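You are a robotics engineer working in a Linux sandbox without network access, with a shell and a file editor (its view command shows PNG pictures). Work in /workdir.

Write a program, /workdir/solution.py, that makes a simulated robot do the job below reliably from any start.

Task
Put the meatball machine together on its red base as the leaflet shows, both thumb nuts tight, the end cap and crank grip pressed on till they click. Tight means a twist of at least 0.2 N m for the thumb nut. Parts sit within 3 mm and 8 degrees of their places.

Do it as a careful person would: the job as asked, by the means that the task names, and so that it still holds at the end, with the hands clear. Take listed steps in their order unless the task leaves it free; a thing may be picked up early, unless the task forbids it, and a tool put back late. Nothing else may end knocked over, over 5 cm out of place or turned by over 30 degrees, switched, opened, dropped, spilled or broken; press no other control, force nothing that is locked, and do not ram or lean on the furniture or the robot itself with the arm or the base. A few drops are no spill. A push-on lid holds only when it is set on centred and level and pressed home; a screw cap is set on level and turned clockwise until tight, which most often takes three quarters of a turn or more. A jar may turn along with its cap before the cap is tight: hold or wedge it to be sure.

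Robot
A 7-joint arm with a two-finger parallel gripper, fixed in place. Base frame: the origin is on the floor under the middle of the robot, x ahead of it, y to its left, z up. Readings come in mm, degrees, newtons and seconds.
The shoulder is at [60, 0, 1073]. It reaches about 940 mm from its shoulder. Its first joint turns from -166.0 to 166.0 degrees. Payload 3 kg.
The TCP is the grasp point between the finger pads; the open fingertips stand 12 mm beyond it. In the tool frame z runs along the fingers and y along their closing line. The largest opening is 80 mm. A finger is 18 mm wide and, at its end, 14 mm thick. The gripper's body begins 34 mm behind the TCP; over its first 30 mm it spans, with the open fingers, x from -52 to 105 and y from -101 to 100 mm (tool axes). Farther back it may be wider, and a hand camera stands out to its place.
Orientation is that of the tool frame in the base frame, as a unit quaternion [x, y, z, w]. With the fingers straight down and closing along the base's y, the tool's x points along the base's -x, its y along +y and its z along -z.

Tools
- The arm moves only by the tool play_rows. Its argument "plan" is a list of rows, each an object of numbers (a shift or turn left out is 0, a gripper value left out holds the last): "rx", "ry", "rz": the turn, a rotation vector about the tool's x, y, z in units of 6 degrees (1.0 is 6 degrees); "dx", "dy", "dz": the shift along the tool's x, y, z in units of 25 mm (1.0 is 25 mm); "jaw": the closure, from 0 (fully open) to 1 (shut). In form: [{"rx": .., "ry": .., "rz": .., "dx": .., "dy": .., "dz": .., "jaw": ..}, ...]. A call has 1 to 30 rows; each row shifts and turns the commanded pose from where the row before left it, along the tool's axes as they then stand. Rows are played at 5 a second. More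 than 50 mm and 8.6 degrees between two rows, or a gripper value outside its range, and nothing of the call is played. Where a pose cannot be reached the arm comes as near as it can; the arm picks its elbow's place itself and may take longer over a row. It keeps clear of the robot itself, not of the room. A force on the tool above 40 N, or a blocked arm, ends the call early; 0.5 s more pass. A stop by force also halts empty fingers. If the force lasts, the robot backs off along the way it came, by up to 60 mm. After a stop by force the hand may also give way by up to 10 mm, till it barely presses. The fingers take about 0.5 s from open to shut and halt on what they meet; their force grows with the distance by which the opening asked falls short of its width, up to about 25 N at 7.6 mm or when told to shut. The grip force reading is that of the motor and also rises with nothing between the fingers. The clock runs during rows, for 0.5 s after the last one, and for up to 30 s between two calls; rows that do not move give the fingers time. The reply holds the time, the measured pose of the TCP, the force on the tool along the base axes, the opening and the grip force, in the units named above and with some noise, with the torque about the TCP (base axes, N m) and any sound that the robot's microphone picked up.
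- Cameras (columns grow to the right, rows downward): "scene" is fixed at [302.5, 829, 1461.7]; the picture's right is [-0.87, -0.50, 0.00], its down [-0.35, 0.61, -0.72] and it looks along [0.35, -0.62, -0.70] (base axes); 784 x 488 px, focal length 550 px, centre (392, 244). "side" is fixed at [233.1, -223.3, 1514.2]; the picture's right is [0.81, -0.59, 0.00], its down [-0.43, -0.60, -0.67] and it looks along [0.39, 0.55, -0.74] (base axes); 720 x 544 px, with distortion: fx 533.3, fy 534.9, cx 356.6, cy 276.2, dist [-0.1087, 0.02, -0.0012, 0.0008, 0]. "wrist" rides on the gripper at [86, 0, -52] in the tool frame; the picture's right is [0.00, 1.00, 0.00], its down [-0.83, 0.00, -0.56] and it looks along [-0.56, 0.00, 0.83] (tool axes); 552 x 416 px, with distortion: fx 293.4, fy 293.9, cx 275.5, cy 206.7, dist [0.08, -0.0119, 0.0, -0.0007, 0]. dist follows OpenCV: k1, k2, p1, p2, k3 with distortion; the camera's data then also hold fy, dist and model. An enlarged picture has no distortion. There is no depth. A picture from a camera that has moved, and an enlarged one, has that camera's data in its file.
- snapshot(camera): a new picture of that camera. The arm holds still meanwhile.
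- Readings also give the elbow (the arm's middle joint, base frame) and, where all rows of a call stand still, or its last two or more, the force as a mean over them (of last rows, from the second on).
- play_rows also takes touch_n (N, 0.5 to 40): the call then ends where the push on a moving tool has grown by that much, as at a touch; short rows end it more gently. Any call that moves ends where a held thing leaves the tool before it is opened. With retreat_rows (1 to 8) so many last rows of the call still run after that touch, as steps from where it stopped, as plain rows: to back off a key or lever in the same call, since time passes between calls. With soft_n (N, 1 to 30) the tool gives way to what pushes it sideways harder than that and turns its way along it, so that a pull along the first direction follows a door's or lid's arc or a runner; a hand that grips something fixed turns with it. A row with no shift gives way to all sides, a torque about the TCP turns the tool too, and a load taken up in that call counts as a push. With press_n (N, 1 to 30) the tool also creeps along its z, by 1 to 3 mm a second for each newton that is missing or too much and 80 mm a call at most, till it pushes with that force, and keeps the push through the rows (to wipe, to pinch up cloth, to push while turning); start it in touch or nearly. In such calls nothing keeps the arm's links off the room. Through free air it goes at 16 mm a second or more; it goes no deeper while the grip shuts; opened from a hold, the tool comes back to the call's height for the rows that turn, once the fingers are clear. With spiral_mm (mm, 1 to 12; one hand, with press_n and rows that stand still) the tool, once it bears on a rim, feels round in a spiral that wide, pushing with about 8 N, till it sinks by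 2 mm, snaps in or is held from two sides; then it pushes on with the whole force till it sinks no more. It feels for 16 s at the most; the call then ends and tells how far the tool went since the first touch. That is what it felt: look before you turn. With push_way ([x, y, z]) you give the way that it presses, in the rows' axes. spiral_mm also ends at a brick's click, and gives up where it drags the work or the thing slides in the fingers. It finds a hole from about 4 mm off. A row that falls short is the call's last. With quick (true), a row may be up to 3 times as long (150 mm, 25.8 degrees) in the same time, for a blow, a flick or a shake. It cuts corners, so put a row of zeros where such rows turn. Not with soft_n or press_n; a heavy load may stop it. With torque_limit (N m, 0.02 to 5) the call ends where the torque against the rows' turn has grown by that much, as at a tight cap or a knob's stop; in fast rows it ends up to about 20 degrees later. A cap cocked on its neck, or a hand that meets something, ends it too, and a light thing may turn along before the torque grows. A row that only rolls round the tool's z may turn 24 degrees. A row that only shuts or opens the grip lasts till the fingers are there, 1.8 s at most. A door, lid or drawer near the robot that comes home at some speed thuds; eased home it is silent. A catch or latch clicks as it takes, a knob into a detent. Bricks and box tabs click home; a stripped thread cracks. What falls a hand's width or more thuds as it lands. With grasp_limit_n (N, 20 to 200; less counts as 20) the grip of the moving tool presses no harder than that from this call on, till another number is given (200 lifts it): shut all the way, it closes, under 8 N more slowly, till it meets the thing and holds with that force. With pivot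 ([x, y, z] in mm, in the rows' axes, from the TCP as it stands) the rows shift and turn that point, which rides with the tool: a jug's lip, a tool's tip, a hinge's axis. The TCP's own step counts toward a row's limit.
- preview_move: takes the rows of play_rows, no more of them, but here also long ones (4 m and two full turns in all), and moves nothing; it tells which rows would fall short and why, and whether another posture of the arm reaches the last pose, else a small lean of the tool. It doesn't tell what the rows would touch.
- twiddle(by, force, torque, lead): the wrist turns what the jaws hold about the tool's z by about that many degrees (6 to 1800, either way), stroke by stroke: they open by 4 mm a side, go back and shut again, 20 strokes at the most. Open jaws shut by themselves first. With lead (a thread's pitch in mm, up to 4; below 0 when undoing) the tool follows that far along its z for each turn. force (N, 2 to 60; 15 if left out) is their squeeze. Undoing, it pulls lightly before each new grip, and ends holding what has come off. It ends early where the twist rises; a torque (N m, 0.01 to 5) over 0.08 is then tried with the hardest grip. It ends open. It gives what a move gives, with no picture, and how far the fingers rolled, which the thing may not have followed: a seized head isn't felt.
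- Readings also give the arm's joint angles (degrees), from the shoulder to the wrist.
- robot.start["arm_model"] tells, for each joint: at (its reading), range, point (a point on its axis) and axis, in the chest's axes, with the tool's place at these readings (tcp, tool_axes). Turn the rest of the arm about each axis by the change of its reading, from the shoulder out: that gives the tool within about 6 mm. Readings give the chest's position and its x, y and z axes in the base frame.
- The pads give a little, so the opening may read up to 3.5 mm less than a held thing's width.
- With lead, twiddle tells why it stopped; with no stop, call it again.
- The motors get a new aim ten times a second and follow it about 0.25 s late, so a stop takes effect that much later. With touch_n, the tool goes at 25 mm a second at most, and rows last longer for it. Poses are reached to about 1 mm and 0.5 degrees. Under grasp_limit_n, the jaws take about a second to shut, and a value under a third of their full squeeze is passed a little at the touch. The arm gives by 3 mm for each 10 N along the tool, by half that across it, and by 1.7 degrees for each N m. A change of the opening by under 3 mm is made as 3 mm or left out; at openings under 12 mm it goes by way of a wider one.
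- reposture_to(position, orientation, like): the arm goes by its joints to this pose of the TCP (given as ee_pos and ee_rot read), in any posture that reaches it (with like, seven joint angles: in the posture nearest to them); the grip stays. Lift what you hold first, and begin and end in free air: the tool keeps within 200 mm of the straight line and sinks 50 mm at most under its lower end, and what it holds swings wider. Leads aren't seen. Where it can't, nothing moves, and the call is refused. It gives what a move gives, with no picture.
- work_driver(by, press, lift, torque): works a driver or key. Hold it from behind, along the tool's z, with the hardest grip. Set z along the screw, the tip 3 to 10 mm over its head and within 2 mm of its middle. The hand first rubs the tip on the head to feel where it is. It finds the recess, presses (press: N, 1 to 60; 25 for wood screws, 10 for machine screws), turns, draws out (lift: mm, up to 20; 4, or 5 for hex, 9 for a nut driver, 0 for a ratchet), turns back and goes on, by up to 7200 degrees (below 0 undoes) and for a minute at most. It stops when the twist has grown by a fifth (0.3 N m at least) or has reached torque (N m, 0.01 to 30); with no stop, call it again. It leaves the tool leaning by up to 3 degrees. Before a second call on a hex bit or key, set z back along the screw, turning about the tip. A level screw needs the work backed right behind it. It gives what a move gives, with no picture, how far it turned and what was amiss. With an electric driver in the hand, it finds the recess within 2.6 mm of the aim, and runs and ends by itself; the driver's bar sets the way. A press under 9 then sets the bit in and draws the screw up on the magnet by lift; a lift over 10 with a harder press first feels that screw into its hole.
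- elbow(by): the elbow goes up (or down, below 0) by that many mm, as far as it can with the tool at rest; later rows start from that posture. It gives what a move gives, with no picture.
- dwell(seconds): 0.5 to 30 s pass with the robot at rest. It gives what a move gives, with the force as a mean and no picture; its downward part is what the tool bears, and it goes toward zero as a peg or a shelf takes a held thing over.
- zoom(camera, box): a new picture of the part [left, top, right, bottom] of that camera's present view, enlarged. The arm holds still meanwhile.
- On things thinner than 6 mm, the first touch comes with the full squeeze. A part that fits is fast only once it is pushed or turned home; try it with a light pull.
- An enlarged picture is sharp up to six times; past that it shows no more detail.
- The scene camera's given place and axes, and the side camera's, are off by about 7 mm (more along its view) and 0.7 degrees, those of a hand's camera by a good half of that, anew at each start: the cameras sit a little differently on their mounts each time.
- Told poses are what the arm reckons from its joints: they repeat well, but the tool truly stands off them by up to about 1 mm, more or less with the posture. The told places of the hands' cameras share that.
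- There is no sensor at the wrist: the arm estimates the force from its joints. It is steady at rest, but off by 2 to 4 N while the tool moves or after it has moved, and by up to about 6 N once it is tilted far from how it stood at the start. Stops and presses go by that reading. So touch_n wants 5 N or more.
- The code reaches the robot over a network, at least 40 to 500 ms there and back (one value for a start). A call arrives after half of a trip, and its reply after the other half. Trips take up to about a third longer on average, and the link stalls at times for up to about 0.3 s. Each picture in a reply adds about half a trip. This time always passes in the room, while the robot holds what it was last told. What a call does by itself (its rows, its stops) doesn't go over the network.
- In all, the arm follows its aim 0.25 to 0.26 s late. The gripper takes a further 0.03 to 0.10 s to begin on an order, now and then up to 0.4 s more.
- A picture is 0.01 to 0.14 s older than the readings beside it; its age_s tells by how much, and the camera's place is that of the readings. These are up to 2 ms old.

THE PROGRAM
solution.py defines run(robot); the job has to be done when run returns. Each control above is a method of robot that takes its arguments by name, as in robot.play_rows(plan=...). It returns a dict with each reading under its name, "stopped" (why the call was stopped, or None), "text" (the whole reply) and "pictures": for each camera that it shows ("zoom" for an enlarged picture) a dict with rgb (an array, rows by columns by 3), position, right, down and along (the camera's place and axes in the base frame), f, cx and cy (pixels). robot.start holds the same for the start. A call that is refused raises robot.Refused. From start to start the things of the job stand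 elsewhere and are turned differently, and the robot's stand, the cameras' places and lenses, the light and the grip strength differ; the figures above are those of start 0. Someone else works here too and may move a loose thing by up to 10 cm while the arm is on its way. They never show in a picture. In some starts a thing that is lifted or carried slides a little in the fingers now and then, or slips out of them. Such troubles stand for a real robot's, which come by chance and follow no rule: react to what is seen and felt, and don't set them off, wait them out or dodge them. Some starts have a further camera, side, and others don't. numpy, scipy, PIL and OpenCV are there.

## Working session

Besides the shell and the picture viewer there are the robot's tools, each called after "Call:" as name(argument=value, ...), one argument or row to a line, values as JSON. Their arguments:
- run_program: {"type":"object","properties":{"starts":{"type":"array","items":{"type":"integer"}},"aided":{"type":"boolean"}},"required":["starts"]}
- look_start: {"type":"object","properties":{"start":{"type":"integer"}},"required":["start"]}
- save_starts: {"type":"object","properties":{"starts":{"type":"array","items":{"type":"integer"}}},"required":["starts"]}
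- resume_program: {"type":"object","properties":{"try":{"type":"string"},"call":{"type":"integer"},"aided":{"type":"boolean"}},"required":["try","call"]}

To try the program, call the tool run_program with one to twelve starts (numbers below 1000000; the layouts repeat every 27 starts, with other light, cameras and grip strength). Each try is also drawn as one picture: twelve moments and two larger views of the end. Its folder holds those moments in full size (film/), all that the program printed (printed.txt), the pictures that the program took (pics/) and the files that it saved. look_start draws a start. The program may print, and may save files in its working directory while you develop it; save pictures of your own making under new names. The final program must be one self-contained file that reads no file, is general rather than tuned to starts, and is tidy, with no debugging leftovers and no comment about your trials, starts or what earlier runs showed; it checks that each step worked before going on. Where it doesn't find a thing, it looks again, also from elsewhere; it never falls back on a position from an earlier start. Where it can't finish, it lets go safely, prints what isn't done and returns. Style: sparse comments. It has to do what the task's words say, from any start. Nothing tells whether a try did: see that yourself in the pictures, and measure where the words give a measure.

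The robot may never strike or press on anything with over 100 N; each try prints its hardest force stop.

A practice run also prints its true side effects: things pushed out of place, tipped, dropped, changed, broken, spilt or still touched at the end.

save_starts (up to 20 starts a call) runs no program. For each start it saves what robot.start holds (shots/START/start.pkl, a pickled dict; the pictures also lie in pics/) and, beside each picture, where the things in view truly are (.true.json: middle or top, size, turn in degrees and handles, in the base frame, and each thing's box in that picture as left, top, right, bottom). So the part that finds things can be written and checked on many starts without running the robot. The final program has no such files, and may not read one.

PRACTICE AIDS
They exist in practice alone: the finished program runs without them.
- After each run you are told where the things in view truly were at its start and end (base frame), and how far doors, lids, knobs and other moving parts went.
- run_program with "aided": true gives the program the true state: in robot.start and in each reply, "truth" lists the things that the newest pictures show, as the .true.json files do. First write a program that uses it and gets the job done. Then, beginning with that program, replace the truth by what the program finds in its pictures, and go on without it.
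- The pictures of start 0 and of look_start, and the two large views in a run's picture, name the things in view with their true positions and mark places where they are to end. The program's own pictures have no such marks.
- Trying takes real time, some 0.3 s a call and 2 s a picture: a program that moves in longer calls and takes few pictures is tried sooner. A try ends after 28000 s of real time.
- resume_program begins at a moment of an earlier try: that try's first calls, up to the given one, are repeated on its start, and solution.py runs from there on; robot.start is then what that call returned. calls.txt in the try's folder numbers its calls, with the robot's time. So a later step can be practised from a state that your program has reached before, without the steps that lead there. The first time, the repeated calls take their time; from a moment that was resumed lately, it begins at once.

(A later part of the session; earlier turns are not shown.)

```bash
cd /workdir; cat dev/p7_arm.py
```

```text
# ---------------------------------------------------------------- moving and looking

EMPTY = 0.4


class Trouble(Exception):
    """A step didn't go as planned."""


class Refusal(Trouble):
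    """The robot wouldn't take an order."""


def pose_of(reading):
    return frame(Rotation.from_quat(reading['ee_rot']).as_matrix(), reading['ee_pos'])


class Arm:
    def __init__(self, robot):
        self.robot, self.reading = robot, robot.start
        self.kinematics = Kinematics(robot.start)
        self.aim = self.pose
        self.mount = Mount()
        self.wide = robot.start['pictures']['wrist']
        self.camera = inv(self.pose) @ View(self.wide, self.mount).told
        self.world = None
        self.held = None  # a part's name, and its pose in the tool's frame
        self.exit = self.pose[:3, 3], EZ  # the last point in free air, and the direction that leads back to it
        self.heard = ''

    @property
    def pose(self):
        return pose_of(self.reading)

    @property
    def q(self):
        return np.array(self.reading['joint angles'], float)

    @property
    def width(self):
        return self.reading['width']

    @property
    def carried(self):
        return self.pose @ self.held[1]

    @property
    def clicked(self):
        return any(sound in self.heard for sound in ('snap', 'click'))

    def call(self, control, **arguments):
        try:
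            reply = getattr(self.robot, control)(**arguments)
        except self.robot.Refused as refusal:
            raise Refusal(f'{control} was refused: {refusal}') from refusal
        self.reading = {**self.reading, **reply}
        self.heard += str(reply.get('heard') or '')
        if reply['stopped'] or 'press_n' in arguments:
            self.aim = self.pose
        if self.held and self.width < EMPTY:
            name, pose = self.held[0], self.carried
            self.held = None
            self.world.lose(name, pose[:3, 3])
            raise Trouble(f'the {kind_of(name)} slipped out of the fingers')
        return reply

    def play(self, rows, **options):
        """Plays rows and returns why they were stopped, if they were."""
        for i in range(0, len(rows), 30):
            stopped = self.call('play_rows', plan=rows[i:i + 30], **options)['stopped']
            if stopped:
                return stopped
        return None

    def line(self, *goals, step=40, degrees=8, **options):
        rows = []
        for goal in goals:
            n = max(1, math.ceil(max(np.array(gap(self.aim, goal)) / (step, degrees))))
            poses = [blend(self.aim, goal, i / n) for i in range(n + 1)]
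            for a, b in zip(poses, poses[1:]):
                move = inv(a) @ b
                values = (*move[:3, 3] / 25, *np.degrees(rotvec(move)) / 6)
                rows.append(dict(zip(('dx', 'dy', 'dz', 'rx', 'ry', 'rz'), map(float, values))))
            self.aim = goal
        return self.play(rows, **options)

    def roll(self, degrees, step=24, **options):
        """Turns the tool about its own axis, clockwise as seen from behind."""
        count = max(1, math.ceil(abs(degrees) / step))
        self.aim = self.aim @ turn(EZ, degrees)
        return self.play([{'rz': float(degrees) / count / 6}] * count, **options)

    def creep(self, goal, speed=25, touch=8, clear=False):
        """A straight move that ends at a touch. Returns whether it did; with clear, a touch is a Trouble."""
        distance, twist = gap(self.aim, goal)
        stopped = (distance > 0.3 or twist > 0.2) and self.line(goal, step=speed / 5, degrees=speed / 10, touch_n=touch)
        if stopped and clear:
            raise Trouble(f'the move was stopped: {stopped}')
        return bool(stopped)

    def back_out(self, touch=15):
        point, way = self.exit
        self.creep(shift(way * max(0, way @ (point - self.pose[:3, 3]))) @ self.pose, touch=touch, clear=True)

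    def jaws(self, opening):
        self.play([{'jaw': float(np.clip(1 - opening / 80, 0, 1))}])

    def settle(self, goal):
        """In free air: takes up what is left between the measured pose and the goal, beyond the joints' play."""
        for _ in range(2):
            distance, twist = gap(self.pose, goal)
            if distance < 1.2 and twist < 0.8:
                break
            self.aim = blend(self.pose, goal, min(0.5, 0.6 / distance))
            self.line(goal)

    def repose(self, q, splits=3):
        """Moves the joints straight to a posture, in halves where the tool would swing wide or dip."""
        goal, half, reply = self.kinematics.forward(q), (self.q + q) / 2, None
        path = np.array([self.kinematics.forward(p)[:3, 3] for p in np.linspace(self.q, q, 9)])
        swings = np.linalg.norm(path - np.linspace(path[0], path[-1], 9), axis=1).max() > 150
        if not splits or not swings and path[:, 2].min() > path[[0, -1], 2].min() - 35:
            with contextlib.suppress(Refusal if splits else ()):
                reply = self.call('reposture_to', position=goal[:3, 3].tolist(), like=q.tolist(),
                                  orientation=Rotation.from_matrix(goal[:3, :3]).as_quat().tolist())
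        if reply is None:
            self.repose(half, splits - 1)
            self.repose(q, splits - 1)
        elif reply['stopped'] or gap(self.pose, goal)[0] > 5:
            self.aim = self.pose
            raise Trouble(f"the arm didn't get there: {reply['stopped']}")
        self.aim = goal

    def room(self, cloud, q, cap):
        tool = self.kinematics.forward(q)
        cap = min(self.world.hand_room(cloud, tool, self.width, cap), 2 * self.world.arm_room(cloud, self.kinematics, q))
        if self.held:
            cap = self.world.part_room(cloud, shape_of(self.held[0]), tool @ self.held[1], cap)
        return cap

    def sweep_is_free(self, cloud, a, b, margin):
        """Checks a move by the joints; only its ends may be nearer to things than the margin."""
        span = max(float(np.abs(b - a) @ (13, 13, 8, 9, 5, 5, 2.5)), 1)
        ends = min(margin, self.room(cloud, a, margin) - 2), min(margin, self.room(cloud, b, margin) - 2)
        done = 0
        while done < span:
            room = self.room(cloud, a + (b - a) * done / span, 60)
            if room < min(margin, ends[0] + 0.1 * done, ends[1] + 0.1 * (span - done)):
                return False
            done += max(8, room)
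        return True

    def raised(self, q, lift):
        tool = self.kinematics.forward(q)
        inward = unit((self.kinematics.shoulder - tool[:3, 3]) * (1, 1, 0))
        for lean in (0, 0.3, 0.7):
            up = self.kinematics.solve(shift(lift * (EZ + lean * inward)) @ tool, q)
            if up is not None and np.abs(up - q).max() < 60:
                return up
        return None

    def travel(self, q, way_back=EZ):
        """Goes to a posture by the joints, over whatever is in the way."""
        cloud, self.exit = self.world.cloud(), (np.zeros(3), EZ)
        here, lifts, free = self.q, (0, 60, 130, 220), functools.partial(self.sweep_is_free, cloud)
        starts, ends = ({lift: self.raised(end, lift) if lift else end for lift in lifts} for end in (here, q))
        routes = sorted(itertools.product(lifts, lifts), key=lambda p: sum(p) + 50 * np.count_nonzero(p))
        for margin, (up, down) in itertools.product((55, 35, 20), routes):
            a, b = starts[up], ends[down]
            if a is not None and b is not None and free(a, b, margin) and free(here, a, 20) and free(b, q, 20):
                for via in [a] * bool(up) + [b] * bool(down) + [q]:
                    self.repose(via)
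                self.exit = self.aim[:3, 3], way_back
                return
        raise Trouble('no free way for the arm')

    def effort(self, q):
        return np.abs((q - self.q) * (1.3, 1.3, 1.3, 1, 1, 1, 1)).max() / 90 + self.kinematics.strain(q)

    def vantage(self, target, directions, distances):
        """The easiest posture from which the hand camera sees the target from one of these directions."""
        cloud, options = self.world.cloud(), []
        for distance in distances:
            for way, roll in itertools.product(directions, range(0, 360, 40)):
                camera = shift(target + unit(way) * distance) @ swing(EZ, -unit(way)) @ turn(EZ, roll) @ turn(EX, -8)
                tool = camera @ inv(self.camera)
                if angle(tool[:3, 2], -EZ) < 50:
                    options.append((gap(tool, self.pose)[1] / 90 + gap(tool, self.pose)[0] / 600, tool))
            found = []
            for _, tool in sorted(options, key=lambda o: o[0]):
                if self.world.hand_room(cloud, tool, 80, 30) >= 30:
                    found += [q for q in self.kinematics.postures(tool)[:1] if self.room(cloud, q, 30) >= 25]
                if len(found) >= 5:
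                    break
            if found:
                return min(found, key=self.effort)
            options = []
        return None

    def window(self, points):
        """The part of the hand camera's present picture that holds these points."""
        p = self.wide
        q = apply(inv(self.pose @ self.camera @ self.mount.fix), points)
        xy = np.clip(q[:, :2] / np.maximum(q[:, 2:], 5), -1.2, 1.2)
        r2 = np.sum(xy ** 2, 1, keepdims=True)
        k = p.get('dist', (0, 0))
        uv = xy * (1 + k[0] * r2 + k[1] * r2 ** 2) * p['f'] + (p['cx'], p['cy'])
        size = np.array(p['rgb'].shape[1::-1])
        return np.clip(uv.min(0), 0, size), np.clip(uv.max(0), 0, size), size

    def zoom(self, middle, half, size):
        middle = np.clip(middle, half, size - half)
        box = np.r_[middle - half, middle + half]
        return self.call('zoom', camera='wrist', box=[int(round(v)) for v in box])['pictures']['zoom']

    def picture(self, points, tiles=1):
        """An enlarged picture of these points, pieced together from up to tiles x tiles pictures."""
        lo, hi, size = self.window(points)
        half = size * np.clip(np.max((hi - lo) / size) / tiles * (1.06 if tiles > 1 else 1), 1 / 6, 1) / 2
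        counts = np.clip(np.ceil((hi - lo) / (1.9 * half)), 1, tiles).astype(int)
        middles = [np.linspace(a + h, b - h, n) if n > 1 else [(a + b) / 2] for a, b, h, n in zip(lo, hi, half, counts)]
        shots = [self.zoom(np.array(m), half, size) for m in itertools.product(*middles)]
        view = View(shots[0] if len(shots) == 1 else stitch(shots), self.mount)
        view.blockers = [(fingers(round(self.width)), self.pose)]
        return view


def stitch(shots):
    """Joins pictures that were taken from one pose."""
    focal = float(np.median([s['f'] for s in shots]))
    spans = np.array([[(np.array(corner) - (s['cx'], s['cy'])) / s['f'] for corner in ((0, 0), s['rgb'].shape[1::-1])]
                      for s in shots])
    centre = -spans[:, 0].min(0) * focal
    size = tuple(int(v) for v in spans[:, 1].max(0) * focal + centre)
    total, weight = 0, 1e-6
    for s in shots:
        k = focal / s['f']
        warp = np.array([[k, 0, centre[0] - k * s['cx']], [0, k, centre[1] - k * s['cy']]])
        fade = cv2.distanceTransform(np.pad(np.ones(np.array(s['rgb'].shape[:2]) - 4, np.uint8), 2), cv2.DIST_C, 3)
        fade = cv2.warpAffine(np.minimum(fade, 12), warp, size)[..., None]
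        total = total + fade * cv2.warpAffine(s['rgb'][..., :3], warp, size, flags=cv2.INTER_CUBIC, borderMode=cv2.BORDER_REPLICATE)
        weight = weight + fade
    rgb = cv2.inpaint((total / weight + 0.5).astype(np.uint8), (weight[..., 0] < 0.01).astype(np.uint8), 1, cv2.INPAINT_NS)
    return {**shots[0], 'rgb': rgb, 'f': focal, 'fy': focal, 'cx': centre[0], 'cy': centre[1]}
```

```bash
cd /workdir; sed -n 1,330p dev/p8_job.py
```

```text
# ---------------------------------------------------------------- looking around

SEEN = 0.35  # the least quality with which a part counts as seen


def box_points(shape, pose, margin=0):
    return apply(pose, list(itertools.product(*zip(shape.lo - margin, shape.hi + margin))))


class Scout:
    WIDE = (((-250, -270, 430), (-270, -50, 0)), ((-300, 20, 450), (-250, -30, 0)), ((0, 20, 470), (0, -30, 0)),
            ((300, 20, 450), (250, -30, 0)), ((250, -270, 430), (270, -50, 0)), ((0, -290, 430), (0, -40, 0)))
    CLOSE = ((-190, -100, 270), (0, -290, 220), (190, -100, 270), (0, -60, 350))
    AREA = np.array(list(itertools.product(range(-460, 461, 20), range(-280, 241, 20), [0])))
    ROUNDS = np.array(list(itertools.product((-260, 0, 260), (-150, 80), [0])) + [(-500, -50, 0), (500, -50, 0)])

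    def __init__(self, arm):
        self.arm = arm

    @property
    def world(self):
        return self.arm.world

    def pictures(self, stations, points):
        """Pictures of some points from stations, each an eye and a target; all are in the board's frame."""
        board, views = self.world.board, []
        for eye, target in stations:
            way = board[:3, :3] @ np.subtract(eye, target)
            distance = np.linalg.norm(way)
            inward = unit((self.arm.kinematics.shoulder - apply(board, eye)) * (1, 1, 0))
            for lean in (0, 0.15, 0.3, 0.5):
                q = self.arm.vantage(apply(board, target), [unit(way) + lean * inward], (distance, 0.88 * distance))
                if q is not None:
                    with contextlib.suppress(Trouble):
                        self.arm.travel(q)
                        views.append(self.arm.picture(apply(board, points), 2))
                    break
        if len(views) < 2:
            raise Trouble("the arm couldn't look around")
        return views

    def first_sight(self, pictures):
        """A rough pose of the base; if the first pictures don't show it, the arm pans from high up."""
        arm, views = self.arm, [View(p, Mount()) for p in pictures.values()]
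        high = arm.raised(arm.q, 130)
        pans = [] if high is None else [high + (pan, 0, 0, 0, 0, 0, 0) for pan in (-60, -30, 30, 0)]
        while (base := find_base(views)) is None:
            if not pans:
                raise Trouble("the red base wasn't found")
            arm.repose(pans.pop())
            views += [View(arm.call('snapshot', camera=camera)['pictures'][camera], Mount()) for camera in ('wrist', 'scene')]
        return base

    def set_up(self, pictures):
        """Finds the base, the camera's true seat, the things that stand around and the parts."""
        def landmarks(base):
            return [(BASE, base)] + [(SHAPES[kind], base @ shift(HOMES[kind])) for kind in ('carrier plate', 'bridge bar')]

        world = self.arm.world = World(self.first_sight(pictures))
        wide = self.pictures(self.WIDE, self.AREA)
        base = find_base(wide)
        base = world.base if base is None else base
        world.base = world.board = fit(landmarks(base), wide, (0.3, 0.3, 2, 6, 6, 1), play=2, fine=1) @ base
        world.clutter = np.r_[cloth_points(world.board, wide), leaflet_points(world.board, wide)]
        points = list(itertools.product((-100, 100), (-200, 65), (0, 20))) + [(x, 0, 195) for x in (-70, 70)]
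        close = self.pictures([(eye, (0, -70, 20)) for eye in self.CLOSE], points)
        world.base = world.board = calibrate(landmarks(world.base), wide + close, self.arm.mount)[0]
        if support([(BASE, world.base)], close)[0] < 0.3:
            raise Trouble("the red base wasn't recognised from near by")
        world.clutter = np.r_[cloth_points(world.board, wide), leaflet_points(world.board, wide)]
        seek(world, STEPS, wide, cells_over(world.board, (-450, -270), (450, 210)))
        world.doubts += [apply(world.board, HOMES[name]) for name in world.missing() if name in HOMES]
        self.search(STEPS)

    def sight_machine(self, views):
        """Takes up the machine's place from pictures. Returns False if they show that it isn't about there."""
        world = self.world
        still = [name for name in world.fitted if name not in SWINGING]
        machine, others = [(BASE, world.base)] + world.placed(still), world.things(still)[2:]

        def fitted(spread):
            move = fit(machine, views, spread, others, play=0.2)
            return *support([(shape, move @ pose) for shape, pose in machine], views, others), move

        share, length, move = fitted((0.01, 0.01, 0.3, 1.5, 1.5, 0.5))
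        if length < 300:
            return True
        if share < 0.45 and (wider := fitted((0.01, 0.01, 4, 10, 10, 0.5)))[0] > share + 0.08:
            share, _, move = wider
        if share > 0.28:
            world.move_machine(move)
        return share > 0.28

    def sight_crank(self, views):
        """Takes up how the crank stands, as it may sag or swing round. Returns False if it isn't to be seen."""
        world, shape, seat = self.world, SHAPES['crank'], self.world.seat('crank')
        if 'crank' not in world.fitted:
            return True
        riders = [name for name in SWINGING[1:] if name in world.poses and gap(world.poses[name], world.seat(name))[0] < 10]
        others = world.things(('crank', *riders))

        def fitted(yaw, sag, spread):
            swung = seat @ turn(EZ, yaw) @ inv(seat)
            blockers = others + [(rider, swung @ pose) for rider, pose in world.placed(riders)]
            start = swung @ seat @ shift(0, 0, sag / 8) @ turn(EY, sag)
            pose = fit([(shape, start)], views, spread, blockers, start, play=0.1) @ start
            return quality('crank', pose, views, blockers), pose

        if support([(shape, seat)], views, others + world.placed(riders))[1] < 120:
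            return True
        best = max((fitted(0, sag, (2, 1.5, 4, 0.8, 0.8, 0.4)) for sag in (1, 4.5)), key=lambda f: f[0])
        if best[0] < 0.42:
            other = max((fitted(yaw, 1, (2, 3, 4, 0.8, 0.8, 1)) for yaw in range(0, 360, 8)), key=lambda f: f[0])
            best = other if other[0] > best[0] + 0.08 else best
        if best[0] < 0.27:
            return False
        swung = seat @ turn(EZ, heading(inv(seat) @ best[1])) @ inv(seat)
        world.poses.update({'crank': best[1], **{name: swung @ world.poses[name] for name in riders}})
        return True

    def confirm_machine(self, views):
        if not (self.sight_machine(views) and self.sight_crank(views)):
            self.world.doubts.append(self.world.base[:3, 3])
            raise Trouble("the machine isn't as it was left")

    def find_machine(self):
        views = self.pictures(self.WIDE, self.AREA)
        base = find_base(views)
        if base is not None:
            off = inv(self.world.base) @ base
            self.world.move_machine(self.world.base @ shift(*off[:2, 3], 0) @ turn(EZ, wrap(heading(off), 180)) @ inv(self.world.base))
        if not self.sight_machine(views):
            raise Trouble("the machine wasn't found again")

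    def review_machine(self, views):
        """Checks the machine, and that the part which went on last is still in its place."""
        world = self.world
        if not self.sight_machine(views):
            self.find_machine()
        self.sight_crank(views)
        for name in world.fitted[-1:]:
            kind, pose, others = kind_of(name), world.poses[name], world.things((name,))
            in_view = support([(SHAPES[kind], pose)], views, others)[1] > 8 * SHAPES[kind].reach
            if in_view and polish(kind, pose, views, others, (1.5, 1.5, 3, 0.7, 0.7, 0.7))[0] < 0.25:
                world.fitted.remove(name)

    def look_near(self, point):
        """Checks the things around a point, and looks there for the parts that are missing."""
        world = self.world
        x, y, _ = apply(inv(world.board), point)
        stations = [((x + dx, y + dy, 380), (x, y, 0)) for dx, dy in ((-160, -40), (0, -190), (160, -40), (0, 30))]
        views = self.pictures(stations, list(itertools.product((x - 160, x + 160), (y - 160, y + 160), [0])))
        cells = cells_over(world.board, (x - 150, y - 150), (x + 150, y + 150))
        if np.linalg.norm((point - world.base[:3, 3])[:2]) < 220:
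            self.review_machine(views)
            ledges = {round(STEPS[name].seat[2] + shape_of(name).hi[2]) for name in world.fitted}
            cells += [cell for z in {17, *ledges} for cell in cells_over(world.base, (-90, -60), (90, 60), (z - 8, z - 4, z))]
        for name in world.loose():
            kind, others = kind_of(name), world.things((name,))
            if support([(SHAPES[kind], world.poses[name])], views, others)[1] > 8 * SHAPES[kind].reach:
                worth, world.poses[name] = polish(kind, world.poses[name], views, others, (4, 4, 4, 1.5, 1.5, 1))
                if worth < SEEN:
                    del world.poses[name]
        if world.missing():
            seek(world, world.missing(), views, cells)

    def search(self, names):
        """Looks at the places that are in doubt, then all over the table till these parts are found."""
        while self.world.doubts:
            self.look_near(self.world.doubts.pop())
        for point in sorted(apply(self.world.board, self.ROUNDS), key=lambda p: np.linalg.norm(p - self.arm.pose[:3, 3])):
            if set(names) & set(self.world.missing()):
                with contextlib.suppress(Trouble):
                    self.look_near(point)

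    def resting(self, name, views, spread):
        """Fits a part where it lies; one that stands flat is taken to be level. Returns whether the last picture shows it."""
        kind, others, last = kind_of(name), self.world.things((name,)), self.world.poses[name]
        worth, pose = polish(kind, last, views, others, spread)
        if angle(pose[:3, 2], EZ) < 5 and kind != 'feed spindle':
            level = about(apply(pose, SHAPES[kind].middle), swing(pose[:3, 2], EZ)) @ pose
            merit, level = polish(kind, level, views, others, (0.02, 0.02, 2, 1, 1, 1))
            pose = level if merit > worth - 0.025 else pose
        self.world.poses[name] = pose
        if quality(kind, pose, views[-1:], others) < SEEN:
            self.world.lose(name, last[:3, 3])
        return name in self.world.poses

    def look_at_crank(self):
        self.confirm_machine([self.arm.picture(box_points(SHAPES['crank'], self.world.seat('crank'), 45))])

    def inspect(self, name):
        """Measures where a part on the machine is. Returns how far it stands above its seat."""
        world, kind, left = self.world, kind_of(name), self.world.poses[name]
        views = [self.arm.picture(box_points(SHAPES[kind], world.seat(name), 35))]
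        self.confirm_machine(views)
        seat, others = world.seat(name), world.things((name,))
        level = frame(swing(left[:3, 2], EZ)[:3, :3] @ left[:3, :3], seat[:3, 3])
        tried = [polish(kind, shift(z * EZ) @ level, views, others, (1.5, 1.5, 3, 0.7, 0.7, 0.7)) for z in {0, STEPS[name].proud}]
        worth, pose = polish(kind, left, views, others, (5, 5, 5, 3, 3, 3))
        worth, world.poses[name] = max(tried + [(worth - 0.07, pose)], key=lambda t: t[0])
        if worth < 0.3:
            world.lose(name, seat[:3, 3])
            raise Trouble(f"the {kind} isn't seen in its place")
        return world.poses[name][2, 3] - seat[2, 3]


# ---------------------------------------------------------------- the job

class Job:
    ATTEMPTS = 14
    ROLL = (-195, 105)  # the stretch of the last joint that a stroke on a nut may use

    def __init__(self, robot):
        self.pictures = robot.start['pictures']
        self.arm = Arm(robot)
        self.scout = Scout(self.arm)
        self.shut_in = {}
        self.askew = set()  # parts that look set on, but have to be set on anew

    @property
    def world(self):
        return self.arm.world

    @property
    def planner(self):
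        return Planner(self.world, self.arm.kinematics)

    def take(self, plan):
        """Takes a part up. Returns False if a close look shows it elsewhere than the plan has it."""
        arm, world, name = self.arm, self.world, plan.name
        planned = world.poses[name]
        hold = inv(planned) @ plan.pick.tool
        arm.jaws(plan.pick.opening)
        arm.travel(plan.pick.posture, -plan.pick.tool[:3, 2])
        views = []
        for back, spread in ((APPROACH, (5, 5, 5, 3, 3, 2)), (28, (3, 3, 3, 1, 1, 1))):
            arm.creep(world.poses[name] @ hold @ shift(0, 0, -back), clear=True)
            views.append(arm.picture(box_points(shape_of(name), world.poses[name], 8)))
            if not self.scout.resting(name, views, spread) or np.any(np.greater(gap(world.poses[name] @ hold, plan.pick.tool), (5, 10))):
                arm.back_out()
                return False
        tool = world.poses[name] @ hold
        arm.creep(tool @ shift(0, 0, -24), clear=True)
        arm.settle(tool @ shift(0, 0, -24))
        try:
            self.grasp(plan, tool)
        except Trouble:
            world.mishaps.append(tool)
            world.doubts += [planned[:3, 3]] * (name in world.poses)
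            raise
        self.check_hold(10)
        return True

    def grasp(self, plan, tool):
        arm, name = self.arm, plan.name
        if arm.creep(tool, speed=15) and gap(arm.pose, tool)[0] > 2:
            raise Trouble(f'the fingers met something at the {kind_of(name)}')
        arm.jaws(0)
        if not max(EMPTY, plan.grip.width - (6 if plan.grip.cost < 5 else 30)) < arm.width < plan.grip.width + 3:
            raise Trouble(f"the fingers didn't get the {kind_of(name)}")
        pose, start = self.world.poses.pop(name), arm.pose
        arm.held = name, inv(tool) @ pose
        if arm.creep(shift(plan.lift) @ start, touch=15):
            arm.creep(start, speed=15)
            arm.held, self.world.poses[name] = None, pose
            raise Trouble(f"the {kind_of(name)} doesn't come free")
        arm.exit = arm.pose[:3, 3], EZ

    def check_hold(self, margin, also=()):
        """Measures how the part sits in the fingers, as it may have slid or swung. Returns the picture."""
        (name, hold), tool = self.arm.held, self.arm.pose
        kind, others = kind_of(name), self.world.things()
        view = self.arm.picture(np.array([*box_points(SHAPES[kind], tool @ hold, margin), *also]))
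        axes = tool @ shift(0, 0, 3)

        def fitted(start, spread):
            pose = fit([(SHAPES[kind], start)], [view], spread, others, axes, play=0.1) @ start
            return quality(kind, pose, [view], others), pose

        best = fitted(tool @ hold, (1, 3, 1, 1, 0.4, 1))
        for swung in (0, 12, -12, 25, -25, 45, -45, 70, -70):
            if best[0] < 0.45 or not swung:
                other = fitted(axes @ turn(EY, swung) @ inv(axes) @ tool @ hold, (3, 8, 3, 5, 1, 5))
                best = other if other[0] > best[0] + 0.04 else best
        if best[0] < 0.25:
            raise Trouble(f"the {kind} isn't seen in the fingers")
        self.arm.held = name, inv(tool) @ best[1]
        view.blockers.append((SHAPES[kind], best[1]))
        return view

    def stand_for(self, goal, final):
        """Where the hand has to be to set the part down as it is held, and the way up from there."""
        name, hold = self.arm.held
        turns = likenesses(kind_of(name))
        site, grip = self.planner.target(name, goal, final), Grip(0, inv(hold), self.arm.width + 1.5)
        return site.stand(grip, turns[:1]) or site.stand(grip, turns)

    def bring(self, goal, final):
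        """Carries the held part to above a goal. Returns how it will sit there, and the opening that lets it go."""
        stand = self.stand_for(goal, final)
        if not stand:
            raise Trouble(f"the {kind_of(self.arm.held[0])} can't be set down as it is held")
        goal = stand.tool @ self.arm.held[1]
        self.arm.travel(stand.posture)
        return goal, stand.opening

    def let_go(self, opening):
        arm = self.arm
        self.world.poses[arm.held[0]], arm.held = arm.carried, None
        arm.jaws(opening)
        arm.back_out(8)

    def lay_down(self, goal):
        arm, name = self.arm, self.arm.held[0]
        goal, opening = self.bring(goal, False)
        with contextlib.suppress(Trouble):
            self.check_hold(10)
        tool = goal @ inv(arm.held[1])
        if np.any(np.greater(gap(tool, shift(-60 * EZ) @ arm.pose), (15, 12))):
            raise Trouble(f'the {kind_of(name)} has swung in the fingers')
        if not arm.creep(shift(8 * EZ) @ tool):
            arm.creep(shift(-2 * EZ) @ tool, speed=10)
        self.let_go(opening)
        self.scout.resting(name, [arm.picture(box_points(shape_of(name), self.world.poses[name], 25))], (5, 5, 8, 4, 4, 1))

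    def gates(self, name, goal, views):
        """The poses in which a part passes into each of its mates, from where the pictures show them."""
        world, gates = self.world, []
        before = world.base
```

```bash
cd /workdir; sed -n 330,620p dev/p8_job.py
```

```text
        before = world.base
        self.scout.confirm_machine(views)
        for mate, height in STEPS[name].gates.items():
            point = np.array([*STEPS[name].seat[:2], height])
            if mate == 'base':
                point = apply(world.base, point)
            else:
                pose, others = world.poses[mate], world.things((mate,))
                move = fit([(shape_of(mate), pose)], views, (0.5, 0.5, 0.3, 0.8, 0.8, 0.2), others, pose, play=0.1)
                pose = world.poses[mate] = move @ pose
                point = apply(pose, point - STEPS[mate].seat)
            gates.append(frame((world.base @ inv(before) @ goal)[:3, :3], point))
        return gates

    def line_up(self, name, goal):
        """Hovers with the held part just over its mate, till pictures show it to be in line."""
        arm, shape = self.arm, shape_of(name)
        views = [self.check_hold(6, box_points(shape, goal, 30))]
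        for _ in range(4):
            gates = self.gates(name, goal, views[-2:])
            goal, hover = gates[0], shift(7 * EZ) @ gates[0] @ inv(arm.held[1])
            distance, twist = gap(arm.pose, hover)
            if distance < 1.4 and twist < 1 and len(views) > 1:
                break
            if twist > 15:
                raise Trouble(f'the {kind_of(name)} has swung in the fingers')
            if distance > 12:
                arm.creep(frame(hover[:3, :3], (*hover[:2, 3], max(arm.pose[2, 3], hover[2, 3]))), clear=True)
            arm.creep(hover, clear=True)
            arm.settle(hover)
            views.append(self.check_hold(6, box_points(shape, shift(-25 * EZ) @ gates[0], 15)))
        return gates

    def lower(self, name, gates):
        """Lowers the held part through its gates. Returns the pose in which it should come to rest."""
        arm, step = self.arm, STEPS[name]
        heights = list(step.gates.values())
        seat = shift((step.seat[2] + step.proud - heights[-1]) * EZ) @ gates[-1]
        path = [(shift(-4 * EZ) @ gates[0], 10)]
        if len(gates) > 1:
            path += [(shift((heights[1] - heights[0] + 3) * EZ) @ gates[0], 15), (shift(EZ) @ gates[1], 8)]
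        if path[-1][0][2, 3] > seat[2, 3] + 12:
            path.append((shift(6 * EZ) @ seat, 20))
        path = [(pose, speed) for pose, speed in path if pose[2, 3] > seat[2, 3]] + [(shift(-2.5 * EZ) @ seat, 10)]
        for pose, speed in path:
            if arm.creep(pose @ inv(arm.held[1]), speed=speed):
                break
        return seat

    def ease_in(self, name):
        """Presses the held part down lightly, and twists it about its axis."""
        arm = self.arm
        down = (-arm.pose[2, :3]).tolist()
        if kind_of(name) == 'thumb nut':
            arm.roll(min(0, self.ROLL[1] - 200 - arm.q[6]))
            arm.roll(192, press_n=6)
        else:
            twist = 0 if kind_of(name) in REVERSIBLE[1:] else 6
            goals = [about(arm.carried[:3, 3], turn(EZ, k * twist)) @ arm.aim for k in (0, 1, -1, 1, -1, 0)]
            arm.line(*goals, degrees=3, press_n=8, push_way=down)

    def put_in(self, goal):
        arm, name = self.arm, self.arm.held[0]
        goal, opening = self.bring(goal, True)
        arm.heard = ''
        self.askew.discard(name)
        for _ in range(2):
            gates = self.line_up(name, goal)
            seat = self.lower(name, gates)
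            if arm.carried[2, 3] > seat[2, 3] + 1.2:
                self.ease_in(name)
            if arm.carried[2, 3] < seat[2, 3] + 2:
                self.let_go(opening)
                self.scout.inspect(name)
                return
            goal = frame(arm.carried[:3, :3] if kind_of(name) in ROUND else goal[:3, :3], goal[:3, 3])
            goal = about(goal[:3, 3], swing(goal[:3, 2], EZ)) @ goal
            arm.creep(shift((gates[0][2, 3] + 12 - arm.carried[2, 3]) * EZ) @ arm.pose, touch=15, clear=True)
        self.world.doubts.append(self.world.base[:3, 3])
        raise Trouble(f"the {kind_of(name)} didn't go in")

    def come_over(self, name, height, width, opening):
        """Brings the empty hand over a part on the machine. Returns the tool's pose at a height on the part's axis."""
        arm, world = self.arm, self.world
        level = frame(world.base[:3, :3], world.poses[name][:3, 3])
        site = Site(world, arm.kinematics, name, level, 40 * EZ, False)
        stand = site.stand(Grip(0, shift(0, 0, height) @ DOWN, width), likenesses(kind_of(name)))
        if not stand:
            raise Trouble(f"the hand can't get over the {kind_of(name)}")
        arm.jaws(opening)
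        arm.travel(stand.posture)
        self.scout.inspect(name)
        return frame(stand.tool[:3, :3], apply(world.poses[name], (0, 0, height)))

    def square_up(self):
        """Turns the spindle till the flats of its square face along the base."""
        arm, world, name = self.arm, self.world, 'feed spindle'
        tool = self.come_over(name, 116, 10, 24)
        for _ in range(4):
            arm.creep(shift(22 * EZ) @ tool, clear=True)
            views, others = [arm.picture(box_points(SQUARE, world.poses[name], 6))], world.things((name,))
            starts = [world.poses[name] @ turn(EZ, yaw) for yaw in range(-45, 45, 10)]
            tried = [fit([(SQUARE, pose)], views, (0.3, 0.3, 5, 1, 1, 0.5), others, play=0.1, fine=0.15) @ pose for pose in starts]
            world.poses[name] = max(tried, key=lambda pose: support([(SQUARE, pose)], views, others, 0.3)[0])
            off = wrap(heading(inv(world.base) @ world.poses[name]), 90)
            if abs(off) < 2:
                break
            tool = frame(tool[:3, :3], apply(world.poses[name], (0, 0, 116)))
            tool = tool @ turn(EZ, wrap(heading(inv(tool) @ world.poses[name]), 90))
            arm.line(shift(22 * EZ) @ tool)
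            arm.creep(tool, speed=15, clear=True)
            arm.jaws(0)
            arm.roll(off, 8)
            arm.jaws(24)
            tool = tool @ turn(EZ, off)
        arm.back_out()

    def tighten(self, name):
        """Screws a nut down in strokes, till three in a row end at the torque asked for."""
        arm, (back, front) = self.arm, self.ROLL
        tool = self.come_over(name, 15.5, 25, 34)
        arm.settle(shift(40 * EZ) @ tool)
        arm.creep(tool, speed=15, clear=True)
        left, stops = self.world.poses[name][2, 3] - self.world.seat(name)[2, 3], 0
        for _ in range(16):
            arm.roll(back - arm.q[6])
            arm.jaws(0)
            if not 21 < arm.width < 28:
                raise Trouble("the fingers didn't get the thumb nut")
            start = arm.q[6]
            stops = stops + 1 if arm.roll(front - start, torque_limit=0.25) else 0
            if stops == 3:
                arm.roll(min(35, front - arm.q[6]), 5)
                break
            sunk = min(left, (arm.q[6] - start) / 360)
            left -= sunk
            arm.jaws(34)
            arm.line(shift(-sunk * EZ) @ arm.aim)
        arm.jaws(34)
        arm.back_out()

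    def press_home(self, name):
        """Presses a part on with the shut fingertips, harder and harder till it clicks."""
        arm = self.arm
        tool = self.come_over(name, shape_of(name).hi[2] + 15, 0, 0)
        arm.creep(tool, clear=True)
        arm.creep(shift(-8 * EZ) @ tool, speed=10)
        for force in (12, 20, 30):
            if not arm.clicked:
                arm.play([{'dz': 0.0}] * 10, press_n=force)
        if not arm.clicked:
            arm.line(shift(-20 * EZ) @ arm.aim, step=2)
        arm.line(shift(10 * EZ) @ arm.aim, step=5)
        arm.back_out()
        if not arm.clicked:
            self.askew.add(name)
            self.scout.inspect(name)
            raise Trouble(f"the {name} didn't click")

    def swing_crank(self):
        """Takes the crank's pin between the open fingers, and leads it round toward the right post."""
        arm, world = self.arm, self.world
        name, width, height = ('crank grip', 23, 36) if 'crank grip' in world.fitted else ('crank', 8, 32)
        arc = float(np.clip(-world.crank_turn(), -40, 40))
        fork = shift(PIN * (name == 'crank'), 0, height) @ turn(EZ, arc / 2) @ DOWN
        site = Site(world, arm.kinematics, name, world.seat(name), 40 * EZ, False)
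        stand = site.reach(site.openings(world.seat(name) @ fork @ np.array([turn(EZ, 0), turn(EZ, 180)]), width))
        if not stand:
            raise Trouble("the hand can't get over the crank")
        arm.jaws(stand.opening)
        arm.travel(stand.posture)
        before = world.seat(name)
        self.scout.look_at_crank()
        tool = world.seat(name) @ inv(before) @ stand.tool
        if gap(tool, stand.tool)[0] < 6:
            arm.creep(tool, speed=15, clear=True)
            arm.jaws(width + 5)
            turns = np.linspace(0, arc + math.copysign(2, arc), 8)
            points = [apply(about(world.base[:3, 3], turn(EZ, yaw)), tool[:3, 3]) for yaw in turns]
            arm.line(*(frame(tool[:3, :3], point) for point in points), step=3, touch_n=8)
            arm.jaws(stand.opening)
            arm.back_out()
            self.scout.look_at_crank()

    def finish(self, name):
        """Makes a part fast that has been set on, and notes it as fitted."""
        if STEPS[name].proud:
            (self.tighten if kind_of(name) == 'thumb nut' else self.press_home)(name)
            if self.scout.inspect(name) > 2 and kind_of(name) == 'thumb nut':
                raise Trouble("the thumb nut isn't down on the bridge bar")
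        self.world.fitted.append(name)

    def advance(self, name):
        """Makes one move toward having a part in its place."""
        self.scout.search([name])
        if name not in self.world.poses:
            raise Trouble(f"the {kind_of(name)} wasn't found")
        if name in self.world.fitted:
            self.swing_crank()
            return
        if self.world.is_set_on(name) and name not in self.askew:
            self.finish(name)
            return
        planner, plan = self.planner, None
        self.shut_in.pop(name, None)
        for other in set(self.shut_in) & set(self.world.poses):
            source = planner.source(other)
            plan = planner.hardship(source) < self.shut_in[other] - 2 and planner.lay_aside(source)
            if plan:
                del self.shut_in[other]
                break
        plan = plan or planner.next_move(name)
        if not plan:
            self.world.doubts.append(self.world.poses[name][:3, 3])
            raise Trouble(f'no way was found to take the {kind_of(name)}')
        if plan.final and name == 'crank' and self.world.height(self.world.poses[name][:3, 3]) < 100:
            self.square_up()
        if self.take(plan):
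            (self.put_in if plan.final else self.lay_down)(plan.goal)

    def recover(self):
        """Gets the hand back into free air, and empty."""
        arm = self.arm
        arm.call('dwell', seconds=0.5)
        arm.aim = arm.pose
        if not arm.held and arm.reading['grasp_force'] > 3:
            arm.jaws(arm.width + 10)
        arm.back_out(25)
        if arm.held:
            with contextlib.suppress(Trouble):
                self.check_hold(15)
        if arm.held:
            poses = itertools.islice(self.planner.resting_poses(arm.held[0], arm.carried), 40)
            goal = next((pose for pose in poses if self.stand_for(pose, False)), None)
            if goal is None:
                raise Trouble(f'there is no place to lay the {kind_of(arm.held[0])} down')
            self.lay_down(goal)

    def assemble(self):
        attempts, troubled = collections.Counter(), False
        while name := self.world.due():
            attempts[name] += 1
            if attempts[name] > self.ATTEMPTS:
                raise Trouble(f"the {kind_of(name)} couldn't be fitted")
            try:
                if troubled:
                    self.recover()
                troubled = False
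                self.advance(name)
            except Exception as trouble:
                print(f'{name}: {trouble}')
                troubled = True
            if 'pop' in self.arm.heard and 'end cap' in self.world.fitted:
                self.arm.heard = ''
                self.world.fitted.remove('end cap')
                self.world.doubts.append(self.world.base[:3, 3])

    def withdraw(self):
        """Lets go of whatever is held, and takes the hand up and away."""
        arm = self.arm
        with contextlib.suppress(Trouble):
            self.recover()
        with contextlib.suppress(Trouble):
            if arm.held:
                arm.creep(shift(-self.world.height(arm.pose[:3, 3]) * EZ) @ arm.pose)
                self.let_go(arm.width + 10)
        with contextlib.suppress(Trouble):
            q = arm.raised(arm.q, 100)
            if q is not None and self.world:
                arm.travel(q)

    def run(self):
        try:
            self.scout.set_up(self.pictures)
            self.shut_in = self.planner.shut_in()
            self.assemble()
        except Trouble as trouble:
            print(f'Stopped: {trouble}.')
        self.withdraw()
        left = [name for name in STEPS if not self.world or name not in self.world.fitted]
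        print(f"Not fitted: {', '.join(left)}." if left else 'The machine is put together.')


def run(robot):
    Job(robot).run()
```

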